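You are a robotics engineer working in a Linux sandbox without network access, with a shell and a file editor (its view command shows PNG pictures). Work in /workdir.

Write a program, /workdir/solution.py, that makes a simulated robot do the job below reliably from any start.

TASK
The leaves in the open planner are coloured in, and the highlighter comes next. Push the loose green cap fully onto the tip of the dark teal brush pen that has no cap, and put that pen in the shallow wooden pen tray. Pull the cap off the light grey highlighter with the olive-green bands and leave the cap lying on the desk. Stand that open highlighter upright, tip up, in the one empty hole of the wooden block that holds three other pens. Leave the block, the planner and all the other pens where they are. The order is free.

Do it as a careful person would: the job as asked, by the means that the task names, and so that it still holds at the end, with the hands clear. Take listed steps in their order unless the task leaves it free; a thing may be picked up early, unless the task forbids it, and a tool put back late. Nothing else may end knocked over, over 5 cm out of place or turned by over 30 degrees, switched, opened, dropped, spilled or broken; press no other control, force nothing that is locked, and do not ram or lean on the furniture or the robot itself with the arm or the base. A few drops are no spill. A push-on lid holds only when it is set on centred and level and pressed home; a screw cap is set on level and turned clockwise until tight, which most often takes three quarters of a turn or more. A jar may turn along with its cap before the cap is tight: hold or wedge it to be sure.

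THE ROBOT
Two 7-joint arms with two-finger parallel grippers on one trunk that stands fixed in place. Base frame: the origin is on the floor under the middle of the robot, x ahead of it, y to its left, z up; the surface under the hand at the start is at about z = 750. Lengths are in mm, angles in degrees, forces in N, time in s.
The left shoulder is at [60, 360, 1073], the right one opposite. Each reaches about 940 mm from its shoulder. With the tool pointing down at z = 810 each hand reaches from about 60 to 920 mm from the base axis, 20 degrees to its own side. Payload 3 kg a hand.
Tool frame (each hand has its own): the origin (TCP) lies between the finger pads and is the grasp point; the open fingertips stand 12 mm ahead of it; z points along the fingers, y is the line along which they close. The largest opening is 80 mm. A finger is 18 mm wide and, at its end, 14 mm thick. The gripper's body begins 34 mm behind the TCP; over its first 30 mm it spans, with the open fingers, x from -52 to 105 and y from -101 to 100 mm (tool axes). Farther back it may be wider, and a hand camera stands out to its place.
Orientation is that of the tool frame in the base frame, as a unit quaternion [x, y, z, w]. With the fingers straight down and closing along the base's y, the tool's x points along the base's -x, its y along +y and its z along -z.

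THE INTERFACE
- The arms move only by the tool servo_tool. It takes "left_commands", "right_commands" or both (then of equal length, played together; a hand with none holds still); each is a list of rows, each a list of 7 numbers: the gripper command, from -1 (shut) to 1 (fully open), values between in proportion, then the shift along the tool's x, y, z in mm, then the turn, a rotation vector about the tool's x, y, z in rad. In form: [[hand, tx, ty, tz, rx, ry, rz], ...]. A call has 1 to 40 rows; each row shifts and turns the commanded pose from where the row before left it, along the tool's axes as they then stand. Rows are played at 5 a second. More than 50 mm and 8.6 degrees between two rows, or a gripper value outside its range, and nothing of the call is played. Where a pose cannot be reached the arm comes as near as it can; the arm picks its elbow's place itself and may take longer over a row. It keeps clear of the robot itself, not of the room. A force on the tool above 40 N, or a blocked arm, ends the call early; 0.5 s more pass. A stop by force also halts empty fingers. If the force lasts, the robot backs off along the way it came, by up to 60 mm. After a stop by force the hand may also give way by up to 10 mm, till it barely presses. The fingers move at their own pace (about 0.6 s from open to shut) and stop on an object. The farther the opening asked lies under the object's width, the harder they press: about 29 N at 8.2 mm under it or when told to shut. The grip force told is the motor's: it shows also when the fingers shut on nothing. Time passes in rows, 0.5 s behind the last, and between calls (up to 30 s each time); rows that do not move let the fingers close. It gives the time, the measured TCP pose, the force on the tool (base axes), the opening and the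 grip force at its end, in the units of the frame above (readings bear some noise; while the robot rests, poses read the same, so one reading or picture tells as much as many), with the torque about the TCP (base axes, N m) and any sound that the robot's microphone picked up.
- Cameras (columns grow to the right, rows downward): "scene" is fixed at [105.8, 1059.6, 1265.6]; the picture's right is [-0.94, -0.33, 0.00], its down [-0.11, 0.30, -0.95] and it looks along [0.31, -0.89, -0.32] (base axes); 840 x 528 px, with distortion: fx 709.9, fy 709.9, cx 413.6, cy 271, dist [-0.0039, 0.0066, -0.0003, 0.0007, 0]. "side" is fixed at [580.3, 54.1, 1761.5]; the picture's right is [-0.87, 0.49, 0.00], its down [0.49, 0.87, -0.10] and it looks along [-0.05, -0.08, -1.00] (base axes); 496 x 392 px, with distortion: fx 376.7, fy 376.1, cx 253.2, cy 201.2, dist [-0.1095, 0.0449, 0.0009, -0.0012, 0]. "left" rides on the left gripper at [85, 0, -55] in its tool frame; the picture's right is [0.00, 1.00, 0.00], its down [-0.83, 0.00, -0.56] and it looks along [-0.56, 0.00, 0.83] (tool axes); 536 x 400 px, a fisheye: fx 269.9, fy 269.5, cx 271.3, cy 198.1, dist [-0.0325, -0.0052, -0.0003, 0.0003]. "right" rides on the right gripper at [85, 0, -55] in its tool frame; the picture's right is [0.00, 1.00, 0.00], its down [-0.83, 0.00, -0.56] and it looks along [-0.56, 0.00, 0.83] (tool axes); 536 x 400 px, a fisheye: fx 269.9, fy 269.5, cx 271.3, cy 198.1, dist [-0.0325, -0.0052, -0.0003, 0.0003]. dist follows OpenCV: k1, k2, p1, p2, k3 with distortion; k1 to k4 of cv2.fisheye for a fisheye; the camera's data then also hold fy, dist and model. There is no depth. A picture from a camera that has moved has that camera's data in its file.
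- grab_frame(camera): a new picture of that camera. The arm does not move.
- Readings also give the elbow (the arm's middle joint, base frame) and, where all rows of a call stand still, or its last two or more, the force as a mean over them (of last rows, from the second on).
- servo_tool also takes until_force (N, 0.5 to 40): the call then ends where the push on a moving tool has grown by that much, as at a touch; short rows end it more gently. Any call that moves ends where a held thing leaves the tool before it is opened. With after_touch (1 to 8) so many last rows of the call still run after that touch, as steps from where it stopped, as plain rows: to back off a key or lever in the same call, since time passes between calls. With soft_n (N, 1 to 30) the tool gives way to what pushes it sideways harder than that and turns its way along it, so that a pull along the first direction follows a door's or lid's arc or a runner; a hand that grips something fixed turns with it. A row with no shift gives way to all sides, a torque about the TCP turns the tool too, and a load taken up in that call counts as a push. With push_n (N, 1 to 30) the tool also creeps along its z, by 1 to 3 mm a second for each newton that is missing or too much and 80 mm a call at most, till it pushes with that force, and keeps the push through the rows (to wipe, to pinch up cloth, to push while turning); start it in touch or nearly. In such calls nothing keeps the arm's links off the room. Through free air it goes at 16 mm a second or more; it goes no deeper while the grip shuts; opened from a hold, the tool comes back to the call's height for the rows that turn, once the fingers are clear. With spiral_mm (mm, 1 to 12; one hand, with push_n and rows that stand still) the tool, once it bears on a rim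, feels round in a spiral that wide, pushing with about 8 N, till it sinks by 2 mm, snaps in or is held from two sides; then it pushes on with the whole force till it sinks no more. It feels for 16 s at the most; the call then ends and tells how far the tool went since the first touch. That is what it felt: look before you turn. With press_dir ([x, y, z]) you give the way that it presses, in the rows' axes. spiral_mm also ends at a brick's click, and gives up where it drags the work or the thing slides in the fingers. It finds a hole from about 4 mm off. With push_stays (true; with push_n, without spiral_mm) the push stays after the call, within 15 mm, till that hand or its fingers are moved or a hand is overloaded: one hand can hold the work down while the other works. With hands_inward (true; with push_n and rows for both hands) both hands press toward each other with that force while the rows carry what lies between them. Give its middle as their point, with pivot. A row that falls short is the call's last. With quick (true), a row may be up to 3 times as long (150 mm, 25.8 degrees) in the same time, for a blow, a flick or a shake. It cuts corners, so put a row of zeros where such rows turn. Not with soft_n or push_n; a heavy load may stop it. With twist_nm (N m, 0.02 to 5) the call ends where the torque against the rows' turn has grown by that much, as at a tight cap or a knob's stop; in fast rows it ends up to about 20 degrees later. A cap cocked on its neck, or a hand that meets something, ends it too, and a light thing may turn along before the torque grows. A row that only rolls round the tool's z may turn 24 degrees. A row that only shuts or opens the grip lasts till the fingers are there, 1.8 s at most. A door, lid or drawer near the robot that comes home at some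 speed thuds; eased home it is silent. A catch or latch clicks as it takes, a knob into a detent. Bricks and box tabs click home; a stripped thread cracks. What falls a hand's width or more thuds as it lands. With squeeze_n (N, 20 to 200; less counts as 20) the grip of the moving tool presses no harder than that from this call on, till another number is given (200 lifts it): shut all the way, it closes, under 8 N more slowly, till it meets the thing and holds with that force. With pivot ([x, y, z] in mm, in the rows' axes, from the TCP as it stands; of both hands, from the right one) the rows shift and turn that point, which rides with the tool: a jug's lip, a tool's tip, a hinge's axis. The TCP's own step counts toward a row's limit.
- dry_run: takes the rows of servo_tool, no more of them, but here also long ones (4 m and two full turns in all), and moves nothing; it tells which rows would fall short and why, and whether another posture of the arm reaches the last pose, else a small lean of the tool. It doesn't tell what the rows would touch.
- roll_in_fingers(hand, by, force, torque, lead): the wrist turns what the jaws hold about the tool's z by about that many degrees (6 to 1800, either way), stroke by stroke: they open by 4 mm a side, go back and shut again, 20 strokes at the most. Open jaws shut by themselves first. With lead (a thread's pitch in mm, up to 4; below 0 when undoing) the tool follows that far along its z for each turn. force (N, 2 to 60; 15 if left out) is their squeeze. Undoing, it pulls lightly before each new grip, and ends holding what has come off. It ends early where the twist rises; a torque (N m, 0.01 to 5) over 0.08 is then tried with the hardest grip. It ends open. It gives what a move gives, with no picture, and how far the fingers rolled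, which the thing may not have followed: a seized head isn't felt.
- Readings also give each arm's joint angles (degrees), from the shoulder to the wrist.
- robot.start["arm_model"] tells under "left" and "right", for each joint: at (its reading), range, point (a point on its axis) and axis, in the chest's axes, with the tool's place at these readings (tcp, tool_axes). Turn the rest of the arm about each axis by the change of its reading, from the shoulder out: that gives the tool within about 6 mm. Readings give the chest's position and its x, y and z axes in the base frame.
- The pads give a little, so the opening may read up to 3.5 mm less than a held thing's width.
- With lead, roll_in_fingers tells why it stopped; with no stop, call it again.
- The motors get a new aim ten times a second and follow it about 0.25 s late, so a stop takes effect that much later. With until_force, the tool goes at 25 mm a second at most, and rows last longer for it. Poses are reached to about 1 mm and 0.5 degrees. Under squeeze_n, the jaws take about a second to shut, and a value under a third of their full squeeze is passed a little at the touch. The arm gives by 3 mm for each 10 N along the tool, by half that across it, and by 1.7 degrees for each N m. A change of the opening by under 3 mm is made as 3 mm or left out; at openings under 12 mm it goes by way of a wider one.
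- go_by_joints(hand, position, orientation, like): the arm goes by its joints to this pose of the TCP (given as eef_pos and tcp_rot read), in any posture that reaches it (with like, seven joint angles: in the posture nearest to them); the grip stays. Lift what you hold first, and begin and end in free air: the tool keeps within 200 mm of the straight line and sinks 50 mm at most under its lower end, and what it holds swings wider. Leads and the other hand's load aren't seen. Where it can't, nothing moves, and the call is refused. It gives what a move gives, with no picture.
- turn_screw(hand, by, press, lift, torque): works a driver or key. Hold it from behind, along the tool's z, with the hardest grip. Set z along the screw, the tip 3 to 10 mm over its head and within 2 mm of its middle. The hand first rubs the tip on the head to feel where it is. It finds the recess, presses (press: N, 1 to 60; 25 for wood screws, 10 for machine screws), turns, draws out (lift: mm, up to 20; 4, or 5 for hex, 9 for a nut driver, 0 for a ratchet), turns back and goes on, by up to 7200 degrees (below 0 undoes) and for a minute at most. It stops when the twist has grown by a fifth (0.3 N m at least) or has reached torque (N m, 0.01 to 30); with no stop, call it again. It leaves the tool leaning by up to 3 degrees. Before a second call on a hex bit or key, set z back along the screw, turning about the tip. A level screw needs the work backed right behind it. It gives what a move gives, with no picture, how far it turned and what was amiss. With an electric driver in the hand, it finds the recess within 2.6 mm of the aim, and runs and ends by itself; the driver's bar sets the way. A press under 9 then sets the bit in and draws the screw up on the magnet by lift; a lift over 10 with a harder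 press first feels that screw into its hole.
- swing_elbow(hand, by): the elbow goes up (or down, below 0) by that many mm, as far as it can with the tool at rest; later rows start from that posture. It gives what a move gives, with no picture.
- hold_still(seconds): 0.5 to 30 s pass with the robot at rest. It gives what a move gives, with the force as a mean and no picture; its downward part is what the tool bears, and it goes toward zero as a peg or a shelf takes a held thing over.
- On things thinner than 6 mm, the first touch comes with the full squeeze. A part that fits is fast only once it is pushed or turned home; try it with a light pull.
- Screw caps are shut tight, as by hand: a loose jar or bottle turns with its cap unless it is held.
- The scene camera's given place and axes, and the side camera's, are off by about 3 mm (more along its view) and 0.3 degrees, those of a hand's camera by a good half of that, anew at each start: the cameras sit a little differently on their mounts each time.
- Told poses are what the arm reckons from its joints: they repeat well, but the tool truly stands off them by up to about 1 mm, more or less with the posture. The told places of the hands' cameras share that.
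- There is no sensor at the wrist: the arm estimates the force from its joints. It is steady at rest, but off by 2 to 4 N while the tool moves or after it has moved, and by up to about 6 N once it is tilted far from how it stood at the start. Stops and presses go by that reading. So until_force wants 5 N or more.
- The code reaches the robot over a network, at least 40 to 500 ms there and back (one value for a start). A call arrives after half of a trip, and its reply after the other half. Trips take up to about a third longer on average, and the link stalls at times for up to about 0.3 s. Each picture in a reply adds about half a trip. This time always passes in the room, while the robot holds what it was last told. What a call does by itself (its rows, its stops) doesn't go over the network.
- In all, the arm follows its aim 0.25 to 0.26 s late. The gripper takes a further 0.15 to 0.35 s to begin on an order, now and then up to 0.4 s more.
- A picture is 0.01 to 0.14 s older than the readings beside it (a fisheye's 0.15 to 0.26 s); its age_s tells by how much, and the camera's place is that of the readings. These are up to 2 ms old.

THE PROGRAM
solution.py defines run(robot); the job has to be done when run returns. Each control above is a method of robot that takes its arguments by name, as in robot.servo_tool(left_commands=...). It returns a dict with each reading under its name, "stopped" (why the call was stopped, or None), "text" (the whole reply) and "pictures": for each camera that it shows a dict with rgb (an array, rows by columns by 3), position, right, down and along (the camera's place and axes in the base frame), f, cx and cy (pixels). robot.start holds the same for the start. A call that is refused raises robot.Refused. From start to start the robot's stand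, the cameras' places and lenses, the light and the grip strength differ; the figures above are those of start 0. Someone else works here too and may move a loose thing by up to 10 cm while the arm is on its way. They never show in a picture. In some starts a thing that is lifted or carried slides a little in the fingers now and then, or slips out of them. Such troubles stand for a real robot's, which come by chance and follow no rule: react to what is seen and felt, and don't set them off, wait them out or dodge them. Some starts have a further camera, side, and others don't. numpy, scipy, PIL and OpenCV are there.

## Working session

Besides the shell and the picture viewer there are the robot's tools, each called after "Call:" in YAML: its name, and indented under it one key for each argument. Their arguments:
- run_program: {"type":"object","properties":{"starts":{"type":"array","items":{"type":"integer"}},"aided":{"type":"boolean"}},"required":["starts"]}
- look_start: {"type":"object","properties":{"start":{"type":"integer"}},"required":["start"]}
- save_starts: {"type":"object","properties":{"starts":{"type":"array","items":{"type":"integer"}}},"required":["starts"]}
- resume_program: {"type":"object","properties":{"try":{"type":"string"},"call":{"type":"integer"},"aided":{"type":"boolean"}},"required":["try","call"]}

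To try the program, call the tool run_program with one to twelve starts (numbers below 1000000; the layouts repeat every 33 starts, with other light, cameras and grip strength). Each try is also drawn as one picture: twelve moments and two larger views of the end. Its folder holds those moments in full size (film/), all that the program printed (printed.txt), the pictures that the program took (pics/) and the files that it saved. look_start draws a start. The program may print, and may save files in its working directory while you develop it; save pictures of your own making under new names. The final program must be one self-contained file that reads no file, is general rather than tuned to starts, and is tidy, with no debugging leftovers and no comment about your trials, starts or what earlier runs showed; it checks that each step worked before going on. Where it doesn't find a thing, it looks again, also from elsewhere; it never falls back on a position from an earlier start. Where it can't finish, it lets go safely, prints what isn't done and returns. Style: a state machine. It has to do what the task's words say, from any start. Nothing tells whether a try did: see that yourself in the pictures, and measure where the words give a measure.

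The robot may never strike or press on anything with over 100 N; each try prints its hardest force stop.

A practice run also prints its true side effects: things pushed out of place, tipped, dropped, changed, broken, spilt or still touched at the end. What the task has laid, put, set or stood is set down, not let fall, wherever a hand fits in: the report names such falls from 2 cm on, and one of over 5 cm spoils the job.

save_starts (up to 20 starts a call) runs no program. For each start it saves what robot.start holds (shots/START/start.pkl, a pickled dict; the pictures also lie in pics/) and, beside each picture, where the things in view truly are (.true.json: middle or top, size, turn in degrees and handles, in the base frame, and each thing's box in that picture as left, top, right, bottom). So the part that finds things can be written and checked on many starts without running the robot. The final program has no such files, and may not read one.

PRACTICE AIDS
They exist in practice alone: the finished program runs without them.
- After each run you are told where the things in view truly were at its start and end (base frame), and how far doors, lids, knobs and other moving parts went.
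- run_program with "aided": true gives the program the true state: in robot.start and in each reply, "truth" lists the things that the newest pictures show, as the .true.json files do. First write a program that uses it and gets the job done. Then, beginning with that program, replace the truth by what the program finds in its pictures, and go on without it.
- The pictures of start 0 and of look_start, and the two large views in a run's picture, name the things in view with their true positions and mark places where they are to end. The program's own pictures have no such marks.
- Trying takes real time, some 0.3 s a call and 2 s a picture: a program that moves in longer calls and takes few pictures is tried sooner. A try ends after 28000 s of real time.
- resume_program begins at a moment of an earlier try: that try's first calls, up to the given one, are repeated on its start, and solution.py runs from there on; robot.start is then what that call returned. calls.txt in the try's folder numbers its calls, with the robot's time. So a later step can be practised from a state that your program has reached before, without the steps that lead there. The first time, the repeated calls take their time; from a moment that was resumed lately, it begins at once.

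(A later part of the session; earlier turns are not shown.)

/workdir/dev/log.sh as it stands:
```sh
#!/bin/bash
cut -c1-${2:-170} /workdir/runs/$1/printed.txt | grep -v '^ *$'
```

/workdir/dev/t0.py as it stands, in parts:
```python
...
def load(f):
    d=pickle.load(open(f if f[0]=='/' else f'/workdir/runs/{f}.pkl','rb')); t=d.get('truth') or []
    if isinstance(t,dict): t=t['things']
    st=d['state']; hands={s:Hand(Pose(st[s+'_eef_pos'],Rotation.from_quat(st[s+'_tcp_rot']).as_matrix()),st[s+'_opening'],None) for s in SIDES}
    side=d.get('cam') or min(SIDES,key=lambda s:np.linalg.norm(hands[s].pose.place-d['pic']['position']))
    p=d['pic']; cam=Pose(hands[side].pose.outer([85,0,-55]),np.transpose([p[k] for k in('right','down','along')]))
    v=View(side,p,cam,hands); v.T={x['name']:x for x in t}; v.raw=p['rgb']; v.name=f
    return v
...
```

```bash
cd /workdir; dev/log.sh 029_start10 170 | grep -A75 "STOW" | head -80
```

```text
229.3 c102 STOW
       heard: thud
DROPPED capped brush pen from [ 664.3 -308.1  952.1] troubles before 1
Trouble while trying to lay the brush pen in the tray: the right hand has lost its load
238.7 c105 RECOVER
    240.4 c106 jaws left 13 13.0 0.0
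    242.4 c107 jaws right 13 13.0 0.0
242.4 c107 FETCH capped brush pen right
    scan v31r capped brush pen  0.87/1.0 [ 627.6 -370.1  757.4] az-107 el4 o0.9 err[-0.4  1.9  2.4]
    see  v31r capped brush pen  0.09/1.0 [ 661.4 -308.8  759.4] az118 el1 o0.2 err[33.4 63.2  4.4]
    GRASP [34.0, 0.0, 0.0, 0.0, 0.0, 10.1, 0.0]
    see  v32r capped brush pen  0.78/1.0 [ 626.4 -374.9  756.7] az-107 el-0 o0.9 err[-1.6 -2.9  1.7]
    see  v33r capped brush pen  0.69/1.0 [ 626.4 -373.2  757.3] az-107 el1 o0.9 err[-1.6 -1.2  2.3]
    264.8 c116 touch right True at [ 617.3 -405.7  762.6] off [0.7 0.1 7.7]
    266.8 c117 jaws right 0 9.2 33.8
    see  v34r capped brush pen* 0.81/0.4 [-34.9   0.9   5.9] az0 el0 o0.9 err[-0.9 -0.2  1.1]
    fuse capped brush pen [-34.7   0.2   7.2] az0 el-0  err[-0.3 -0.6 -0.2]
268.8 c119 STOW
    scan v35r pen tray          0.86/1.0 [ 448.6 -199.3  751. ] az0 el0 o0.8
    scan v35r pen tray          0.86/1.0 [ 448.6 -199.3  751. ] az-180 el-0 o0.8
    see  v35r pen tray          0.86/1.0 [ 448.6 -199.3  751. ] az-180 el-0 o0.8
    see  v36r pen tray          0.83/0.8 [ 447.4 -199.6  750.2] az-180 el-0 o0.8
    see  v36r capped brush pen* 0.92/0.5 [-32.3   1.    7.4] az0 el-0 o0.9 err[-2.6  0.4 -0.5]
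    fuse pen tray [ 449.7 -200.4  751. ] az180 el-0 
    fuse capped brush pen [-34.2  -0.5   6.9] az0 el-0  err[-0.4 -0.5 -0.1]
    285.2 c125 touch right True at [ 421.6 -278.3  768. ] off [0.7 0.4 6.5]
    288.5 c127 jaws right 22 22.2 0.2
    scan v37r capped brush pen  0.89/1.0 [ 453.2 -269.1  761.8] az-165 el-0 o1.0 err[-1.8 -0.1  1.8]
    see  v37r capped brush pen  0.89/1.0 [ 453.2 -269.1  761.8] az-165 el-0 o1.0 err[-1.8 -0.1  1.8]
    see  v37r pen tray          0.83/1.0 [ 448.1 -200.   750.8] az-180 el-0 o0.8
Not done: pull the cap off the highlighter
Not done: lay the highlighter's cap on the desk
Not done: stand the highlighter in the block
Not done: take the hands clear
END 292.9 c130 {'stow': 1} ['mate', 'press', 'stow']
```

```bash
cd /workdir; ls runs/029_start2 | head -8; dev/log.sh 029_start2 160 | awk '/DROPPED/{n++} n==3' | grep -v "scan.* 0\.[67]" | head -70
```

```text
calls.txt
film
film.png
pics
printed.txt
solution.py
v01.pkl
v02.pkl
DROPPED capped brush pen from [ 650.7 -271.9  959.9] troubles before 1
       heard: thud
Trouble while trying to lay the brush pen in the tray: the right hand has lost its load
236.5 c98 RECOVER
    238.4 c99 jaws left 13 13.0 0.0
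    240.3 c100 jaws right 13 13.0 0.1
240.3 c100 FETCH capped brush pen right
    scan v28r capped brush pen  0.87/0.9 [ 694.8 -338.6  743.4] az-38 el-2 o0.9 err[ -0.2  -2.6 -11.6]
    see  v28r capped brush pen  0.17/1.0 [ 649.7 -274.2  758.1] az-60 el-1 o0.3 err[-45.3  61.8   3.1]
Trouble while trying to lay the brush pen in the tray: the capped brush pen is not where it was
249.9 c103 RECOVER
257.7 c104 SURVEY capped brush pen
    scan v30r capped brush pen  0.81/1.0 [438.3 -47.9 766.3] az-1 el4 o0.9 err[-256.7  288.1   11.3]
    (look-alike) [438.3 -47.9 766.3]
    scan v31l capped brush pen  0.81/1.0 [561.3 380.1 754.9] az-180 el1 o1.0 err[-133.7  716.1   -0.1]
    (look-alike) [561.3 380.1 754.9]
Trouble while trying to lay the brush pen in the tray: the capped brush pen is nowhere to be seen
274.7 c116 RECOVER
287.9 c117 SURVEY capped brush pen
    scan v40r capped brush pen  0.80/1.0 [442.1 -49.9 765.7] az2 el-3 o0.9 err[-252.9  286.1   10.7]
    (look-alike) [442.1 -49.9 765.7]
302.7 c129 FETCH capped brush pen right
    see  v45r capped brush pen  0.76/1.0 [ 693.4 -336.8  752.2] az-37 el-13 o0.8 err[-1.6 -0.8 -2.8]
    GRASP [34.0, 0.0, 0.0, 0.0, 0.0, 10.1, 0.0]
    see  v46r capped brush pen  0.73/1.0 [ 691.3 -335.   741.7] az-38 el-4 o0.7 err[ -3.7   1.  -13.3]
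    see  v47r capped brush pen  0.68/1.0 [ 702.7 -344.2  748.4] az-38 el-4 o0.8 err[ 7.7 -8.2 -6.6]
    334.1 c138 touch right True at [ 737.7 -371.7  762.7] off [ 1.  -0.6 12.9]
    336.1 c139 jaws right 0 9.0 24.7
    see  v48r capped brush pen* 0.23/0.3 [-35.9   0.1   9.2] az0 el-5 o0.5 err[ 13.5 -13.1   0.5]
    see  v48r capped brush pen* 0.41/0.0 [-43.5   0.2  14.3] az-0 el-19 o0.4 err[ 7.2 -8.4 -4.1]
    see  v48r capped brush pen* 0.34/0.3 [-58.6  -0.1  11.9] az1 el-0 o0.6 err[-4.3  1.1 -0.7]
    see  v48r capped brush pen* 0.46/0.5 [-48.5   0.5   1.1] az-2 el13 o0.5 err[ 3.7 -6.1  9.3]
338.0 c141 STOW
    scan v49r pen tray          0.85/0.9 [ 448.4 -150.7  745.4] az180 el0 o0.8
    scan v49r pen tray          0.85/0.9 [ 448.4 -150.7  745.4] az-0 el-0 o0.8
    see  v49r pen tray          0.85/0.9 [ 448.4 -150.7  745.3] az180 el0 o0.8
    see  v50r pen tray          0.83/0.9 [ 450.8 -150.3  744.6] az180 el0 o0.8
    see  v50r capped brush pen* 0.68/0.0 [-37.4   3.9  18.7] az1 el-21 o0.7 err[-14.9  -0.1 -11.5]
    see  v50r capped brush pen* 0.28/0.0 [-39.9   0.1  13.1] az0 el-21 o0.3 err[-13.   -3.6  -5.5]
    see  v50r capped brush pen* 0.41/0.4 [-48.    0.4   9.5] az0 el0 o0.6 err[-6.4 -1.5  0. ]
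    see  v50r capped brush pen* 0.37/0.5 [-49.5   0.7  -0.5] az-0 el17 o0.4 err[-7.5 -1.6 10.1]
349.9 c145 PUT_DOWN right
    spot 0.0 [ 640. -250.  750.] az180 el0
    see  v52r capped brush pen* 0.58/0.0 [-39.2  -0.7  14.8] az-2 el-21 o0.6 err[-14.9  -2.2  -0.9]
    see  v52r capped brush pen* 0.86/0.0 [-48.7   0.1  17.8] az-2 el-20 o0.9 err[-6.2 -1.3 -5.8]
    see  v52r capped brush pen* 0.38/0.3 [-43.9   0.1  12.7] az1 el-3 o0.6 err[-9.9 -1.4  0.1]
    see  v52r capped brush pen* 0.32/0.5 [-45.8   1.3  -2.6] az0 el16 o0.4 err[-5.  -0.2 14.7]
    spot 187.61 [ 622. -250.  750.] az100 el0
    367.3 c151 touch right True at [ 627.6 -281.7  764. ] off [ 0.2 -1.2  7.6]
    370.3 c153 jaws right 22 22.1 0.1
    see  v53r capped brush pen  0.70/1.0 [ 622.1 -235.7  758.8] az-80 el-5 o0.8 err[  2.1 -12.7   3.8]
Trouble while trying to lay the brush pen in the tray: the capped brush pen is not where it was
374.9 c156 RECOVER
382.2 c157 SURVEY capped brush pen
Trouble while trying to lay the brush pen in the tray: the capped brush pen is nowhere to be seen
389.2 c163 RECOVER
397.7 c164 SURVEY capped brush pen
    scan v59r capped brush pen  0.81/1.0 [438.5 -48.1 766.1] az-1 el4 o0.9 err[-181.5  174.9   11.1]
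    (look-alike) [438.5 -48.1 766.1]
    scan v65r capped brush pen  0.81/1.0 [ 617.6 -221.9  752.4] az-80 el-11 o0.9 err[-2.4  1.1 -2.6]
411.4 c176 FETCH capped brush pen right
    scan v66r capped brush pen  0.81/1.0 [ 620.1 -222.2  746. ] az-79 el-11 o0.9 err[ 0.1  0.8 -9. ]
    see  v66r capped brush pen  0.80/1.0 [ 620.  -222.7  748.6] az-79 el-13 o0.9 err[ 0.   0.3 -6.4]
    GRASP [34.0, 0.0, 0.0, 0.0, 0.0, 10.1, 0.0]
    see  v67r capped brush pen  0.72/1.0 [ 618.1 -217.5  739.5] az-81 el-5 o0.7 err[ -1.9   5.5 -15.5]
    see  v68r capped brush pen  0.67/1.0 [ 621.3 -233.   749. ] az-80 el-3 o0.7 err[  1.3 -10.   -6. ]
    447.8 c186 touch right True at [ 629.1 -276.1  762.4] off [ 0.4 -0.3 12. ]
    449.7 c187 jaws right 0 9.2 25.1
    see  v69r capped brush pen* 0.30/0.4 [-38.2   0.1  10.3] az0 el-3 o0.5 err[  1.6 -15.1  -1.2]
    see  v69r capped brush pen* 0.07/0.0 [-46.4   0.4  15. ] az0 el-19 o0.1 err[-0.1 -6.9 -5.6]
```

```bash
cd /workdir; dev/log.sh 029_start2 230 | grep -B14 -A8 -m1 "SHORT"
```

```text
       heard: pop
    see  v225l highlighter*      0.44/0.4 [-24.4   0.2   9.6] az-1 el-1 o0.6 err[-0.4 -0.6 -5.2]
    see  v225l open highlighter* 0.91/0.4 [-19.6   0.3   8.6] az-0 el-1 o0.8 err[-0.4  0.3 -0.4]
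1306.9 c549 LAY_CAP
    spot 0.0 [ 670. -220.  750.] az180 el0
    see  v227r highlighter's cap* 0.93/0.3 [0.9 1.8 6.1] az0 el-2 o0.9 err[-1.9  0.6 -3.9]
    fuse highlighter's cap [0.5 0.4 5.8] az0 el-2  err[-1.5 -0.8 -3.7]
    spot 36.0 [ 667. -193.  750.] az100 el0
    1334.2 c558 touch right True at [ 668.3 -192.   762.2] off [1.  0.6 8.7]
    1337.5 c560 jaws right 25 25.2 0.0
    scan v228r highlighter's cap 0.96/1.0 [ 669.7 -190.9  756. ] az-79 el2 o0.9 err[ 0.7 -4.9  1. ]
    scan v228r highlighter's cap 0.86/1.0 [ 669.7 -190.8  756.2] az98 el-1 o0.9 err[ 0.7 -4.8  1.2]
    see  v228r highlighter's cap 0.96/1.0 [ 669.6 -190.8  755.3] az-79 el2 o0.9 err[ 0.6 -4.8  0.3]
1341.6 c563 STAND
       SHORT right hand out of reach, approached as far as the arm can: row 15 (row 15: joint 1 at its end (1 is at the shoulder); short by 6.0 mm and 1.0 degrees)
Trouble while trying to stand the highlighter in the block: an arm cannot go where it was sent
1356.3 c566 RECOVER
    1360.6 c567 MOVE ERR right [ 650. -280.  940.] [-2.2 -1.4 -0.3] 0.1 [118.8, -76.1, -88.5, 110.9, -76.4, 86.4, 94.5]
1360.6 c567 STAND
       SHORT right hand out of reach, approached as far as the arm can: row 15 (row 15: joint 1 at its end (1 is at the shoulder); short by 6.0 mm and 1.0 degrees)
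Trouble while trying to stand the highlighter in the block: an arm cannot go where it was sent
1366.0 c569 RECOVER
1370.3 c570 STAND
```

```bash
cd /workdir; python3 - <<'E'
import pickle,cv2,numpy as np,glob
ims=[]
for n in (22,28,46,47,48,74):
    d=pickle.load(open('runs/029_start2/v%02d.pkl'%n,'rb'))
    ims.append(np.asarray(d['pic']['rgb']))
    print(n,[ (t['name'],t['centre']) for t in d['truth'] if 'sage' in t['name']])
im=np.vstack([np.hstack(ims[:3]),np.hstack(ims[3:])])
cv2.imwrite('view/a.png',im[...,::-1])
prev=None
for n in range(1,235):
    try: d=pickle.load(open('runs/029_start2/v%02d.pkl'%n,'rb'))
    except: continue
    s=d['state']; j=s['right_joint angles']
    if n%6==0 or n>215: print(n,d['cam'][0],round(s['time_s']),np.round(s['right_eef_pos']),np.round(j),np.round(s['right_elbow']))
E
```

```text
22 [('sage brush pen', [713.0, -291.0, 762.0]), ('sage pen cap', [784.0, -344.0, 756.0])]
28 [('sage brush pen', [695.0, -336.0, 755.0])]
46 [('sage brush pen', [695.0, -336.0, 755.0])]
47 [('sage brush pen', [695.0, -336.0, 755.0])]
48 [('sage brush pen', [698.0, -338.0, 800.0])]
74 [('sage brush pen', [851.0, -365.0, 755.0])]
6 r 34 [764. -74. 825.] [ 28.  56. -10.  69.  15.  55.  96.] [ 338. -228. 1182.]
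12 l 75 [ 650. -300.  939.] [ 16.  17. -11. 117.   5.  46.  47.] [ 228. -328. 1351.]
18 l 127 [ 662. -228.  880.] [ -8.  34.   5. 122. 112.  76.  20.] [ 305. -388. 1288.]
24 r 176 [ 756. -324.  794.] [ -12.   52.   17.   83.  -11.   54. -136.] [ 356. -396. 1206.]
30 r 264 [ 450. -125.  970.] [ 21.   2.   7. 130.  10.  66.  22.] [ 141. -318. 1387.]
36 r 275 [ 660. -125.  960.] [20. 31. -1. 88.  6. 74. 18.] [ 280. -279. 1300.]
42 r 298 [ 730. -126.  950.] [ 28.  29. -10. 100.  -0.  37.  21.] [ 265. -265. 1309.]
48 r 338 [ 740. -374.  807.] [ -11.   45.   11.   92.   -7.   46. -140.] [ 339. -397. 1239.]
54 l 386 [ 540. -185. 1001.] [  4.  11.  14. 114.   4.  77.  16.] [ 195. -330. 1369.]
60 l 405 [ 600. -329.  980.] [ -0.  13.   4. 113.  -0.  69.   3.] [ 210. -356. 1363.]
66 r 429 [ 628. -239.  941.] [  9.  17.  -0. 116.  14.  53.  60.] [ 228. -332. 1352.]
72 r 468 [ 664. -319.  940.] [ 32.  28. -32. 102.  16.  66.  -7.] [ 262. -285. 1318.]
78 r 493 [ 560. -240.  990.] [ 45.  21. -38. 105.  16.  89.   1.] [ 219. -272. 1344.]
84 r 513 [ 541. -185. 1000.] [ 52.  13. -37. 113.  13.  79.  10.] [ 182. -283. 1366.]
90 r 536 [ 600. -330.  981.] [ 48.  18. -48. 113.  14.  70.  -7.] [ 208. -288. 1355.]
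96 r 566 [ 450. -380.  990.] [ 57. -23. -58. 142. -20.  68.  14.] [  73. -468. 1381.]
102 r 577 [ 701. -420.  959.] [ 41.  35. -54. 102.  33.  59. -26.] [ 272. -265. 1302.]
108 r 622 [ 418. -229.  845.] [ 57.   3. -42. 167. -24.  -4.  24.] [ 148. -326. 1386.]
114 l 661 [ 720. -150.  970.] [ 47.  49. -47.  73.  35.  85.   0.] [ 290. -199. 1240.]
120 r 704 [ 468. -150.  940.] [ 94.   5. -68. 135.  12.  55.  18.] [ 133. -299. 1385.]
126 r 746 [ 451. -124.  970.] [126. -15. -96. 130.  -5.  66.  35.] [ 181. -387. 1375.]
132 r 756 [ 661. -125.  961.] [ 157.  -48. -121.   87.  -32.   81.   40.] [ 329. -398. 1254.]
138 r 810 [ 418. -229.  846.] [ 64.   3. -46. 168. -12.  -5.  16.] [ 145. -321. 1386.]
144 l 850 [ 560. -240.  990.] [ 63.  30. -59. 105.  25.  92.  -7.] [ 212. -221. 1327.]
150 l 871 [ 541. -184.  999.] [ 76.  22. -64. 112.  24.  82.   2.] [ 168. -231. 1353.]
156 r 899 [ 636. -279.  788.] [  41.   39.  -33.  116.   46.   38. -125.] [ 281. -229. 1275.]
162 r 946 [ 624. -225.  940.] [ 75.  31. -62. 118.  20.  49. -98.] [ 181. -189. 1323.]
168 r 963 [ 739. -300.  950.] [ 49.  52. -62.  85.  46.  76. -18.] [ 295. -203. 1236.]
174 r 1008 [ 633. -280.  808.] [  49.   39.  -41.  118.   45.   40. -122.] [ 264. -209. 1278.]
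180 l 1054 [ 450. -379.  990.] [ 110.   30. -115.  142.   25.   70.  -24.] [  87. -217. 1365.]
186 l 1065 [ 701. -420.  960.] [ 46.  41. -62. 102.  40.  63. -30.] [ 276. -241. 1287.]
192 r 1094 [ 634. -241.  940.] [ 70.  41. -70. 111.  54.  70.  37.] [ 213. -172. 1291.]
198 r 1132 [ 666. -322.  939.] [ 51.  40. -58. 100.  34.  73. -18.] [ 264. -218. 1286.]
204 r 1167 [ 600. -330.  981.] [ 63.  29. -67. 112.  26.  74. -16.] [ 209. -234. 1335.]
210 r 1204 [ 631. -275.  800.] [  36.   36.  -30.  117.   50.   41. -128.] [ 280. -250. 1288.]
216 r 1233 [ 666. -318.  939.] [ 136.  -40. -123.  100.  -33.   73.   24.] [ 281. -475. 1285.]
217 r 1253 [ 627. -226.  940.] [ 132.  -42. -108.  114.  -56.   68.  -49.] [ 272. -475. 1293.]
218 l 1264 [ 650. -280.  941.] [ 138.  -27. -127.  115.  -29.   51.   72.] [ 245. -437. 1331.]
219 l 1270 [ 650. -280.  941.] [ 138.  -27. -127.  115.  -29.   51.   72.] [ 245. -438. 1331.]
220 l 1272 [ 650. -280.  941.] [ 138.  -27. -127.  115.  -29.   51.   72.] [ 245. -438. 1331.]
221 l 1283 [ 650. -280.  941.] [ 138.  -27. -127.  115.  -29.   51.   72.] [ 245. -438. 1331.]
222 l 1290 [ 670. -365.  913.] [ 112.  -73. -118.   98.   26.   71.   59.] [ 244. -624. 1127.]
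223 l 1296 [ 670. -275.  914.] [ 116.  -73. -116.  104.   29.   61.   57.] [ 265. -608. 1130.]
224 r 1296 [ 670. -275.  914.] [ 116.  -73. -116.  104.   29.   61.   57.] [ 265. -608. 1130.]
225 l 1307 [ 669. -224.  959.] [ 117.  -71. -111.  109.   32.   54.   59.] [ 270. -598. 1150.]
226 r 1320 [ 690. -280.  940.] [ 143.  -45. -124.   93.  -34.   75.   28.] [ 305. -460. 1265.]
227 r 1320 [ 690. -280.  940.] [ 143.  -45. -124.   93.  -34.   75.   28.] [ 305. -460. 1265.]
228 r 1342 [ 666. -173.  940.] [ 145.  -49. -111.  101.  -59.   74.  -48.] [ 315. -444. 1259.]
229 l 1555 [ 650. -389.  941.] [108. -78. -87. 111. -78.  88.  84.] [ 234. -627. 1143.]
230 l 1555 [ 650. -389.  941.] [108. -78. -87. 111. -78.  88.  84.] [ 234. -627. 1143.]
231 l 1574 [ 650. -424.  940.] [105. -77. -88. 111. -78.  88.  81.] [ 220. -635. 1145.]
```

View /workdir/view/a.png

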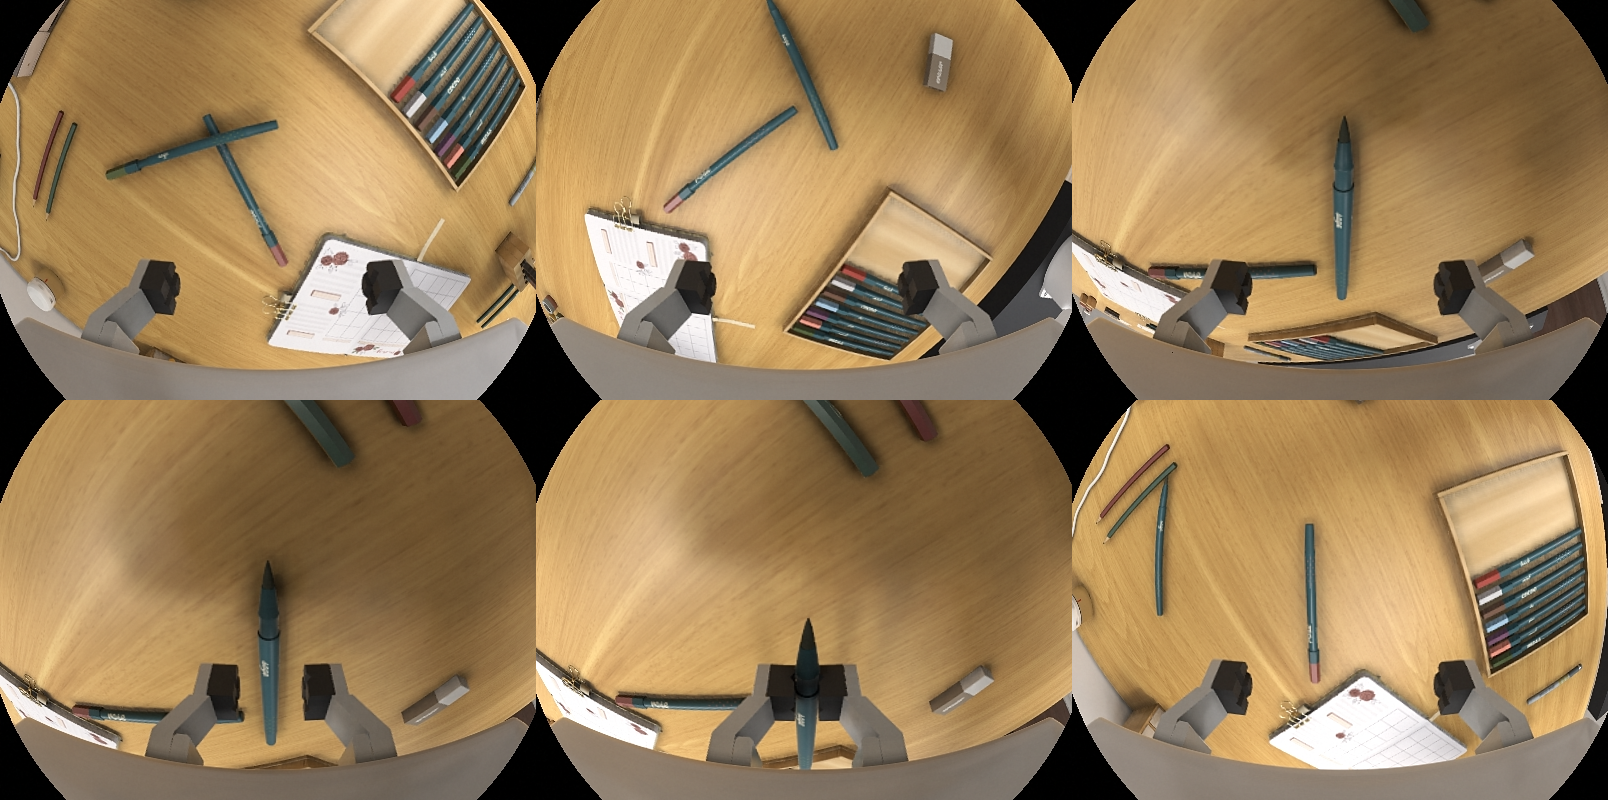

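```bash
cd /workdir; dev/log.sh 029_start2 150 | awk '/PRESS/{n=1} n==1' | head -36; echo; python3 - <<'E'
import pickle,glob,numpy as np
for run in ('027_start52','027_start53','027_start54','027_start55','028_start48','029_start0','029_start9'):
    J={'left':[],'right':[]}
    for f in sorted(glob.glob('runs/%s/v*.pkl'%run)):
        s=pickle.load(open(f,'rb'))['state']
        for k in J: J[k].append(s[k+'_joint angles'])
    print(run,*[(k,np.min(v,0)[:3].round(),np.max(v,0)[:3].round()) for k,v in J.items()])
d=pickle.load(open('shots/0/start.pkl','rb'))
print([j['range'] for j in d['arm_model']['right']['joints']] if 'joints' in d['arm_model']['right'] else d['arm_model']['right'])
E
```

```text
187.3 c81 PRESS
    spot 0.0 [ 616. -274.  750.] az180 el0
    see  v26r capped brush pen* 0.94/0.4 [-41.4   0.5  10.6] az1 el-1 o1.0 err[2.  0.6 7.3]
    fuse capped brush pen [-39.4   0.2   8.6] az0 el-1  err[ 0.7 -1.   9.2]
    205.7 c86 touch right True at [ 612.2 -280.6  888.1] off [ 0.6 -0.  19.6]
    211.2 c88 jaws left 0 0.0 19.8
    215.1 c90 touch left True at [ 616.3 -273.1  954. ] off [ 0.   0.1 12.4]
    218.8 c91 touch left True at [ 616.2 -274.2  954.2] off [-0.1 -1.1 28.2]
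    223.2 c92 touch left True at [ 616.1 -274.2  953.8] off [-0.1  0.  27.6]
    see  v27r capped brush pen* 0.95/0.4 [-41.4   0.7  11.6] az0 el-1 o1.0 err[2.3 1.6 6.5]
    see  v27r brush pen*        0.26/0.3 [-45.3   0.5   8.7] az-0 el-6 o0.6 err[ 0.7 -0.9  2.7]
228.6 c95 STOW
       heard: thud, thud, thud
DROPPED capped brush pen from [ 650.7 -271.9  959.9] troubles before 1
       heard: thud
Trouble while trying to lay the brush pen in the tray: the right hand has lost its load
236.5 c98 RECOVER
    238.4 c99 jaws left 13 13.0 0.0
    240.3 c100 jaws right 13 13.0 0.1
240.3 c100 FETCH capped brush pen right
    scan v28r capped brush pen  0.87/0.9 [ 694.8 -338.6  743.4] az-38 el-2 o0.9 err[ -0.2  -2.6 -11.6]
    see  v28r capped brush pen  0.17/1.0 [ 649.7 -274.2  758.1] az-60 el-1 o0.3 err[-45.3  61.8   3.1]
Trouble while trying to lay the brush pen in the tray: the capped brush pen is not where it was
249.9 c103 RECOVER
257.7 c104 SURVEY capped brush pen
    scan v30r capped brush pen  0.81/1.0 [438.3 -47.9 766.3] az-1 el4 o0.9 err[-256.7  288.1   11.3]
    scan v30r capped brush pen  0.76/1.0 [ 431.3 -147.6  748.3] az179 el5 o0.9 err[-263.7  188.4   -6.7]
    (look-alike) [438.3 -47.9 766.3]
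    scan v31l capped brush pen  0.81/1.0 [561.3 380.1 754.9] az-180 el1 o1.0 err[-133.7  716.1   -0.1]
    (look-alike) [561.3 380.1 754.9]
    scan v32r capped brush pen  0.76/1.0 [ 688.6 -336.   755.3] az-35 el-11 o0.9 err[-6.4 -0.   0.3]
    scan v34r capped brush pen  0.71/1.0 [ 694.  -337.   754.1] az-38 el-2 o0.8 err[-1.  -1.  -0.9]
    scan v36r capped brush pen  0.76/1.0 [ 687.2 -328.9  758.2] az-41 el-8 o0.9 err[-7.8  7.1  3.2]
Trouble while trying to lay the brush pen in the tray: the capped brush pen is nowhere to be seen
274.7 c116 RECOVER
287.9 c117 SURVEY capped brush pen

027_start52 ('left', array([-30.,   6.,  -8.]), array([32., 68., 32.])) ('right', array([-44.,  -4.,   9.]), array([24., 54., 33.]))
027_start53 ('left', array([-39.,   1.,  -4.]), array([25., 70., 36.])) ('right', array([-26.,  -1.,  -8.]), array([46., 57., 14.]))
027_start54 ('left', array([-30.,   2.,  -7.]), array([33., 68., 43.])) ('right', array([-50.,  -4., -11.]), array([24., 58., 40.]))
027_start55 ('left', array([-38.,   1.,  -2.]), array([24., 69., 35.])) ('right', array([-26.,  -1.,  -7.]), array([46., 58., 14.]))
028_start48 ('left', array([-32.,   6.,  -3.]), array([29., 69., 34.])) ('right', array([-28.,  -3.,  -7.]), array([40., 54., 17.]))
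029_start0 ('left', array([-21.,  10.,  -1.]), array([16., 57., 31.])) ('right', array([-14.,   6.,  -9.]), array([25., 69.,  8.]))
029_start9 ('left', array([-21., -12.,  -4.]), array([20., 61., 31.])) ('right', array([-15., -13., -16.]), array([28., 68., 11.]))
{'at': [17.92, 4.91, 4.99, 123.68, -0.54, 51.38, 23.31], 'range': [[-164.0, 164.0], [-99.0, 99.0], [-164.0, 164.0], [6.0, 174.0], [-164.0, 164.0], [-33.0, 179.0], [-209.0, 119.0]], 'point': [[60.0, -360.0, 0.0], [60.0, -360.0, 0.0], [85.7, -351.7, 314.8], [161.5, -319.7, 307.8], [484.9, -181.7, 132.9], [484.9, -181.7, 132.9], [565.9, -146.9, 26.0]], 'axis': [[0.0, 0.0, 1.0], [-0.3077, 0.9515, 0.0], [0.0815, 0.0263, 0.9963], [-0.3889, 0.9212, 0.0074], [0.7185, 0.3084, -0.6235], [-0.3943, 0.919, 0.0001], [0.0007, 0.0004, -1.0]], 'slides': [False, False, False, False, False, False, False], 'tcp': [565.9, -146.9, -74.0], 'tool_axes': [[-1.0, 0.0015, -0.0007], [0.0015, 1.0, 0.0004], [0.0007, 0.0004, -1.0]]}
```

```bash
cd /workdir; dev/log.sh 029_start1 150 | awk '/DROPPED/{n++} n>=2' | grep -v "look-alike\|RECOVER\|jaws.* 13 \|pen tray  \|fuse\|spot" | grep -v "scan.* 0\.[67]" | sed 's/Trouble while trying to lay the brush pen in the tray/TR/' | head -120
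```

```text
DROPPED capped brush pen from [ 500.6 -199.8  925.1] troubles before 1
TR: the right hand has lost its load
192.4 c79 FETCH capped brush pen right
    scan v23r capped brush pen  0.80/1.0 [442.7 -96.3 765.7] az1 el-2 o0.9 err[-168.3  150.7    1.7]
    see  v23r capped brush pen  0.30/1.0 [ 492.9 -195.   753. ] az-180 el1 o0.8 err[-118.1   52.   -11. ]
TR: the capped brush pen is not where it was
200.7 c82 SURVEY capped brush pen
    scan v25r capped brush pen  0.81/1.0 [439.4 -94.7 768.7] az-1 el5 o0.9 err[-171.6  152.3    4.7]
TR: the capped brush pen is nowhere to be seen
233.9 c96 SURVEY capped brush pen
    scaC v33r capped brush pen  0.83/1.0 [ 441.1 -103.4  770. ] az1 el-2 o1.0 err[-169.9  143.6    6. ]
    scaC v33r capped brush pen  0.78/1.0 [ 440.6 -203.1  769.9] az-1 el1 o0.9 err[-170.4   43.9    5.9]
    scaC v34l capped brush pen  0.87/1.0 [ 456.5 -138.7  770.8] az37 el0 o0.9 err[-154.5  108.3    6.8]
    scaC v34l capped brush pen  0.74/1.0 [443.5 -84.  771.9] az-3 el-1 o1.0 err[-167.5  163.     7.9]
    scaC v35r capped brush pen  0.93/1.0 [ 609.1 -246.3  762.6] az151 el6 o0.9 err[-1.9  0.7 -1.4]
    scaC v35r capped brush pen  0.76/1.0 [ 445.6 -196.8  768.2] az0 el-3 o0.9 err[-165.4   50.2    4.2]
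    scaC v39r capped brush pen  0.70/1.0 [ 711.1 -278.4  756.5] az-117 el5 o0.8 err[100.1 -31.4  -7.5]
248.9 c108 FETCH capped brush pen right
    see  v40r capped brush pen  0.65/1.0 [ 612.  -248.6  763.3] az151 el6 o0.9 err[ 1.  -1.6 -0.7]
    scaC v40r capped brush pen  0.95/1.0 [ 610.7 -247.7  766.2] az152 el1 o0.9 err[-0.3 -0.7  2.2]
    scaC v40r capped brush pen  0.75/1.0 [ 452.3 -199.8  769. ] az-0 el1 o0.9 err[-158.7   47.2    5. ]
    GRASP [19.0, 0.0, 0.0, 0.0, 0.0, 10.1, 1.0]
    see  v41r capped brush pen  0.93/1.0 [ 611.  -246.2  763.8] az151 el6 o0.9 err[ 0.   0.8 -0.2]
    see  v42r capped brush pen  0.93/1.0 [ 611.  -246.3  756. ] az151 el10 o0.9 err[ 0.   0.7 -8. ]
    292.9 c117 touch right True at [ 596.1 -237.7  764.1] off [ 2.  -0.6  7.8]
    294.9 c118 jaws right 0 9.0 28.8
    see  v43r capped brush pen* 0.92/0.5 [-17.9   0.9   1. ] az0 el2 o0.8 err[ 0.3  0.7 -4.1]
296.8 c120 STOW
       heard: thud
DROPPED capped brush pen from [ 485.8 -198.3  931.6] troubles before 3
TR: the right hand has lost its load
308.5 c124 FETCH capped brush pen right
    see  v44r capped brush pen  0.44/1.0 [ 488.8 -205.7  765.5] az178 el-4 o0.9 err[-0.2  2.3 -1.5]
TR: the capped brush pen is not where it was
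316.5 c127 SURVEY capped brush pen
TR: the capped brush pen is nowhere to be seen
331.9 c134 SURVEY capped brush pen
    scaC v49l capped brush pen  0.81/1.0 [ 481.  -198.2  778.1] az165 el12 o0.9 err[-8.   9.8 11.1]
    scaC v49l capped brush pen  0.73/1.0 [ 486.8 -204.2  773.9] az179 el-0 o0.9 err[-2.2  3.8  6.9]
    scaC v50r capped brush pen  0.90/1.0 [ 486.7 -205.4  768.5] az179 el-2 o0.9 err[-2.3  2.6  1.5]
    scaC v50r capped brush pen  0.85/1.0 [439.6 -93.9 768.6] az-1 el4 o0.9 err[-49.4 114.1   1.6]
    scaC v51l capped brush pen  0.78/1.0 [559.5 331.5 762. ] az180 el3 o1.0 err[ 70.5 539.5  -5. ]
    scaC v52r capped brush pen  0.94/1.0 [ 489.7 -207.7  765.7] az-179 el-3 o0.9 err[ 0.7  0.3 -1.3]
346.2 c146 FETCH capped brush pen right
    see  v57r capped brush pen  0.49/1.0 [ 491.5 -207.   763.4] az178 el-4 o0.9 err[ 2.5  1.  -3.6]
    scaC v57r capped brush pen  0.82/1.0 [451.7 -98.6 768.4] az1 el-3 o0.9 err[-37.3 109.4   1.4]
    scaC v57r capped brush pen  0.82/1.0 [ 491.6 -205.3  764.4] az177 el-2 o0.8 err[ 2.6  2.7 -2.6]
    GRASP [-75.6, 0.0, -15.0, 0.0, 0.0, 8.4, 8.7]
    see  v58r capped brush pen  0.96/0.6 [ 490.  -206.4  774.2] az179 el2 o0.9 err[1.  1.6 7.2]
    see  v59r capped brush pen  0.91/0.5 [ 489.8 -206.9  773.6] az179 el2 o0.9 err[0.8 1.1 6.6]
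    396.3 c156 touch right False at [ 567.5 -207.8  772.1] off [-0.5  0.3  0.5]
    398.2 c157 jaws right 0 8.4 29.0
    see  v60r capped brush pen* 0.84/0.2 [ 71.5   0.9 -15.9] az0 el-14 o0.8 err[5.7 0.8 3.2]
400.1 c159 STOW
       heard: thud
DROPPED capped brush pen from [ 455.1 -276.4  907.2] troubles before 3
TR: the right hand has lost its load
415.0 c165 FETCH capped brush pen right
    see  v62r capped brush pen  0.05/1.0 [ 457.5 -281.3  763.5] az-169 el-2 o0.2 err[ 37.5 -53.3  -2.5]
TR: the capped brush pen is not where it was
418.8 c167 SURVEY capped brush pen
TR: the capped brush pen is nowhere to be seen
436.0 c179 SURVEY capped brush pen
    scaC v71l capped brush pen  0.77/1.0 [ 455.5 -133.2  771. ] az32 el0 o0.9 err[35.5 94.8  5. ]
    scaC v71l capped brush pen  0.70/1.0 [447.3 -85.6 768.3] az1 el2 o0.9 err[ 27.3 142.4   2.3]
    scaC v72r capped brush pen  0.90/1.0 [ 418.8 -227.6  767.1] az179 el3 o0.9 err[-1.2  0.4  1.1]
    scaC v72r capped brush pen  0.87/1.0 [442.9 -95.4 766.6] az0 el-2 o0.9 err[ 22.9 132.6   0.6]
TR: the capped brush pen is nowhere to be seen
463.5 c186 SURVEY capped brush pen
    scan v76r capped brush pen  0.80/1.0 [439.8 -94.4 767.1] az-1 el3 o0.9 err[ 19.8 133.6   1.1]
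    scaC v75l capped brush pen  0.84/1.0 [ 419.2 -216.8  775.8] az-171 el-3 o0.9 err[-0.8 11.2  9.8]
    scaC v75l capped brush pen  0.71/1.0 [440.1 -82.6 772.2] az1 el3 o0.9 err[ 20.1 145.4   6.2]
    scaC v76r capped brush pen  0.87/1.0 [ 418.7 -218.7  769.9] az-175 el1 o0.8 err[-1.3  9.3  3.9]
    scaC v76r capped brush pen  0.85/1.0 [440.  -94.4 767. ] az-1 el2 o0.9 err[ 20.  133.6   1. ]
TR: the capped brush pen is nowhere to be seen
496.3 c199 SURVEY capped brush pen
    scaC v84r capped brush pen  0.90/1.0 [ 419.  -227.1  763.1] az178 el2 o0.9 err[-1.   0.9 -2.9]
    scaC v84r capped brush pen  0.78/1.0 [ 441.3 -106.1  773.3] az-2 el1 o1.0 err[ 21.3 121.9   7.3]
    scaC v85l capped brush pen  0.84/1.0 [ 457.  -130.1  771.9] az29 el-3 o0.9 err[37.  97.9  5.9]
    scaC v85l capped brush pen  0.80/1.0 [ 466.5 -155.   772.1] az49 el-2 o0.9 err[46.5 73.   6.1]
    scaC v86r capped brush pen  0.89/1.0 [ 420.4 -227.7  769. ] az179 el2 o0.9 err[0.4 0.3 3. ]
    scaC v86r capped brush pen  0.82/1.0 [445.2 -97.5 769. ] az1 el-1 o0.9 err[ 25.2 130.5   3. ]
    scaC v90r capped brush pen  0.70/1.0 [ 708.9 -280.3  776.3] az63 el-5 o0.9 err[288.9 -52.3  10.3]
TR: the capped brush pen is nowhere to be seen
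511.6 c211 SURVEY capped brush pen
    scaC v91l capped brush pen  0.75/1.0 [ 465.2 -154.4  770.1] az51 el0 o0.9 err[45.2 73.6  4.1]
    scaC v92r capped brush pen  0.91/1.0 [ 419.  -227.5  767.1] az179 el2 o0.9 err[-1.   0.5  1.1]
    scaC v92r capped brush pen  0.87/1.0 [443.1 -95.1 765.8] az0 el-2 o0.9 err[ 23.1 132.9  -0.2]
    scaC v94r capped brush pen  0.76/1.0 [ 714.  -265.8  759.2] az65 el5 o0.9 err[294.  -37.8  -6.8]
TR: the capped brush pen is nowhere to be seen
545.6 c218 SURVEY capped brush pen
    scan v96r capped brush pen  0.81/1.0 [439.9 -94.3 768.4] az-1 el5 o0.9 err[ 19.9 133.7   2.4]
560.0 c230 FETCH capped brush pen right
    see  v103r capped brush pen  0.51/1.0 [ 422.2 -229.   765.8] az179 el5 o0.9 err[ 2.2 -1.  -0.2]
    scaC v103r capped brush pen  0.93/1.0 [ 421.6 -228.9  766.4] az179 el3 o0.9 err[ 1.6 -0.9  0.4]
    scaC v103r capped brush pen  0.93/1.0 [ 422.4 -229.   766.1] az179 el5 o0.9 err[ 2.4 -1.   0.1]
TR: the capped brush pen is not where it was
593.2 c234 SURVEY capped brush pen
    scaC v105r capped brush pen  0.90/1.0 [ 419.3 -227.6  763.9] az178 el2 o0.9 err[-0.7  0.4 -2.1]
    scaC v105r capped brush pen  0.83/1.0 [ 441.5 -102.9  769.9] az0 el-1 o1.0 err[ 21.5 125.1   3.9]
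    scaC v106l capped brush pen  0.86/1.0 [ 456.1 -127.5  769.7] az29 el-1 o0.9 err[ 36.1 100.5   3.7]
    scaC v106l capped brush pen  0.79/1.0 [ 464.5 -153.2  772.8] az48 el-3 o0.9 err[44.5 74.8  6.8]
    scaC v107r capped brush pen  0.88/1.0 [ 419.6 -227.9  769.5] az179 el2 o0.9 err[-0.4  0.1  3.5]
    scaC v111r capped brush pen  0.72/1.0 [ 712.6 -276.2  755.8] az-117 el6 o0.8 err[292.6 -48.2 -10.2]
TR: the capped brush pen is nowhere to be seen
608.6 c246 SURVEY capped brush pen
    scaC v112l capped brush pen  0.74/1.0 [ 467.2 -156.1  768.3] az53 el2 o0.9 err[47.2 71.9  2.3]
    scaC v113r capped brush pen  0.90/1.0 [ 419.7 -228.1  766.8] az179 el3 o0.9 err[-0.3 -0.1  0.8]
    scaC v113r capped brush pen  0.87/1.0 [443.1 -95.8 766.2] az0 el-1 o0.9 err[ 23.1 132.2   0.2]
TR: the capped brush pen is nowhere to be seen
649.7 c254 SURVEY capped brush pen
    scan v117r capped brush pen  0.80/1.0 [439.7 -94.7 768. ] az-1 el5 o0.9 err[ 19.7 133.3   2. ]
664.0 c266 FETCH capped brush pen right
    see  v124r capped brush pen  0.53/1.0 [ 421.1 -229.9  765.4] az179 el4 o0.9 err[ 1.1 -1.9 -0.6]
    scaC v124r capped brush pen  0.92/1.0 [ 420.6 -229.9  767.1] az179 el2 o0.9 err[ 0.6 -1.9  1.1]
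    scaC v124r capped brush pen  0.83/1.0 [ 446.5 -102.1  770.5] az-0 el-0 o0.9 err[ 26.5 125.9   4.5]
TR: the capped brush pen is not where it was
696.7 c270 SURVEY capped brush pen
    scaC v126r capped brush pen  0.90/1.0 [ 419.2 -227.   763.2] az178 el2 o0.9 err[-0.8  1.  -2.8]
    scaC v126r capped brush pen  0.81/1.0 [ 441.5 -103.5  771.2] az1 el-2 o1.0 err[ 21.5 124.5   5.2]
```

```bash
cd /workdir; dev/log.sh 029_start2 150 | awk '/DROPPED/{n++} /PRESS/{exit} n>=1' | grep -v "RECOVER\|jaws.* 13 " | tail -62;  python3 - <<'E'
import pickle,cv2,numpy as np,glob
ims=[]
for n in (20,21,24,25,26,27):
    d=pickle.load(open('runs/029_start2/v%02d.pkl'%n,'rb'))
    ims.append(np.asarray(d['pic']['rgb']))
    T={t['name']:np.array(t['centre']) for t in d['truth'] if 'sage' in t['name']}
    print(n,T, np.linalg.norm(np.diff(list(T.values()),axis=0)) if len(T)==2 else '')
im=np.vstack([np.hstack(ims[:3]),np.hstack(ims[3:])])
cv2.imwrite('view/a.png',im[...,::-1])
E
```

```text
DROPPED brush pen from [ 653.2 -289.2  951.8] troubles before 0
Trouble while trying to set the green cap on the brush pen: the right hand has lost its load
 87.1 c36 FETCH brush pen right
    scan v13r brush pen         0.90/1.0 [ 660.2 -301.9  751.1] az116 el1 o1.0 err[ 0.2  0.1 -3.9]
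    scan v13r brush pen         0.70/1.0 [ 661.  -302.6  760.9] az-63 el6 o0.9 err[ 1.  -0.6  5.9]
    see  v13r brush pen         0.90/1.0 [ 660.3 -301.9  751.6] az116 el2 o1.0 err[ 0.3  0.1 -3.4]
    GRASP [34.0, 0.0, 0.0, 0.0, 0.0, 10.1, 0.0]
    see  v14r brush pen         0.92/1.0 [ 660.4 -302.8  749.9] az116 el-0 o0.9 err[ 0.4 -0.8 -5.1]
    see  v15r brush pen         0.91/1.0 [ 660.4 -302.8  750.3] az116 el-0 o0.9 err[ 0.4 -0.8 -4.7]
    104.8 c45 touch right True at [ 643.1 -266.7  762.3] off [ 0.5  0.1 10.3]
    106.7 c46 jaws right 0 9.2 25.3
    see  v16r brush pen*        0.98/0.5 [-39.2   0.5  10.5] az0 el-0 o0.9 err[ 0.   0.1 -3.7]
    fuse brush pen [-37.8   0.1   8.9] az0 el-0  err[-0.9  1.3 -2. ]
108.6 c48 MATE
    spot 0.0 [ 667. -220.  750.] az180 el0
    see  v17r brush pen*        0.99/0.5 [-40.5   0.6  11.8] az0 el-1 o1.0 err[2.3 1.8 0.3]
    fuse brush pen [-39.5   0.2   9.9] az0 el-2  err[1.  0.4 1.4]
    121.2 c52 touch right True at [ 662.7 -228.   880.5] off [ 0.4 -0.5 11.8]
    see  v18l green cap*        0.98/0.2 [-4.5 -0.5  7.7] az0 el0 o0.9 err[ 0.7  0.3 -1.1]
    see  v18l brush pen*        0.94/0.4 [-42.6  -1.2   9.3] az-0 el-1 o0.8 err[-0.7 -0.4 -2.4]
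    see  v19r green cap*        0.75/0.8 [-4.1 -3.4  5.4] az0 el3 o0.9 err[ 3.6  2.7 -0.7]
    see  v19r green cap*        0.72/0.8 [ 0.2 -2.6  8.9] az-1 el0 o0.8 err[ 2.9 -0.9  3.6]
    see  v19r green cap*        0.75/0.8 [-4.  -3.4  5.6] az0 el4 o0.9 err[ 3.6  2.5 -0.6]
    see  v19r green cap*        0.75/0.8 [-3.6 -3.2  6.3] az1 el5 o0.9 err[ 3.4  1.8 -0.2]
    see  v19r brush pen*        0.98/0.4 [-40.4   0.6  12.9] az0 el-2 o1.0 err[ 2.7  1.9 -0.2]
    fuse green cap [-4.2 -1.   7.8] az0 el3  err[ 1.2  0.3 -0.9]
    fuse brush pen [-41.7  -0.5  10. ] az0 el-1  err[ 0.3 -0.1 -1.4]
    see  v20l green cap*        0.98/0.3 [-7.9  0.1 10.6] az0 el4 o0.9 err[ 0.1 -2.9 -3.7]
    see  v20l brush pen*        0.91/0.1 [-41.   -0.7   8.6] az0 el-1 o0.9 err[-0.6 -0.2 -0.7]
    see  v21r green cap*        0.99/0.6 [-3.6 -3.4  5.5] az0 el3 o1.0 err[3.6 2.4 0.3]
    see  v21r brush pen*        0.98/0.5 [-40.6   0.6  12.4] az0 el-2 o1.0 err[ 2.4  2.5 -0.4]
    fuse green cap [-4.4 -0.9  8. ] az0 el3  err[ 1.1 -0.2 -0.3]
    fuse brush pen [-41.8  -0.3   9.9] az0 el-2  err[ 0.4  0.7 -1.5]
    136.5 c61 touch left False at [ 664.8 -211.8  949. ] off [-0.3  0.3  0.4]
    142.1 c62 touch left True at [ 665.  -212.   919.7] off [-0.3 -0.   6.1]
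    143.8 c63 jaws left 24 23.9 0.1
145.5 c64 PUT_DOWN right
    spot 0.0 [ 667. -220.  750.] az180 el0
       heard: thud
DROPPED capped brush pen from [ 662.9 -229.9  968.4] troubles before 2
Trouble while trying to push the green cap home: the right hand has lost its load
157.8 c69 FETCH capped brush pen right
    scan v22r capped brush pen  0.88/1.0 [ 710.5 -294.   766.9] az-37 el1 o0.9 err[-2.5 -3.   4.9]
    see  v22r capped brush pen  0.15/1.0 [ 671.6 -228.5  765.4] az-141 el-2 o0.3 err[-41.4  62.5   3.4]
    GRASP [34.0, 0.0, 0.0, 0.0, 0.0, 10.1, 0.0]
    see  v23r capped brush pen  0.88/1.0 [ 724.3 -301.6  761.9] az-36 el-8 o0.8 err[ 11.3 -10.6  -0.1]
    see  v24r capped brush pen  0.81/1.0 [ 723.7 -300.9  759.3] az-36 el-7 o0.9 err[10.7 -9.9 -2.7]
    183.5 c78 touch right True at [ 751.8 -322.1  762.7] off [ 1.2 -1.5 10.6]
    185.4 c79 jaws right 0 9.2 24.3
    see  v25r capped brush pen* 0.78/0.5 [-35.7   0.4  12.1] az0 el2 o0.9 err[ 9.9 -9.6 -6.5]
    see  v25r capped brush pen* 0.79/0.5 [-36.    0.4  15. ] az0 el1 o0.8 err[ 9.4 -9.2 -9.4]
    see  v25r capped brush pen* 0.78/0.5 [-35.6   0.4  12. ] az0 el2 o0.9 err[10.  -9.7 -6.4]
    see  v25r capped brush pen* 0.71/0.5 [-33.7   1.4  -0.7] az-0 el12 o0.8 err[ 12.2 -12.6   5.9]
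    fuse capped brush pen [-34.6   0.1   8.5] az0 el2  err[ 11.4 -10.3  -3.1]
20 {'sage brush pen': array([ 666., -221.,  840.]), 'sage pen cap': array([ 664., -220.,  960.])} 120.02083152519816
21 {'sage brush pen': array([ 666., -221.,  840.]), 'sage pen cap': array([ 664., -220.,  960.])} 120.02083152519816
24 {'sage brush pen': array([ 713., -291.,  762.]), 'sage pen cap': array([ 784., -344.,  756.])} 88.80315309717331
25 {'sage brush pen': array([ 716., -294.,  806.]), 'sage pen cap': array([ 786., -346.,  793.])} 88.16461875378354
26 {'sage brush pen': array([ 615., -273.,  855.]), 'sage pen cap': array([ 612., -278.,  937.])} 82.20705565825844
27 {'sage brush pen': array([ 616., -274.,  840.]), 'sage pen cap': array([ 615., -275.,  921.])} 81.01234473831751
```

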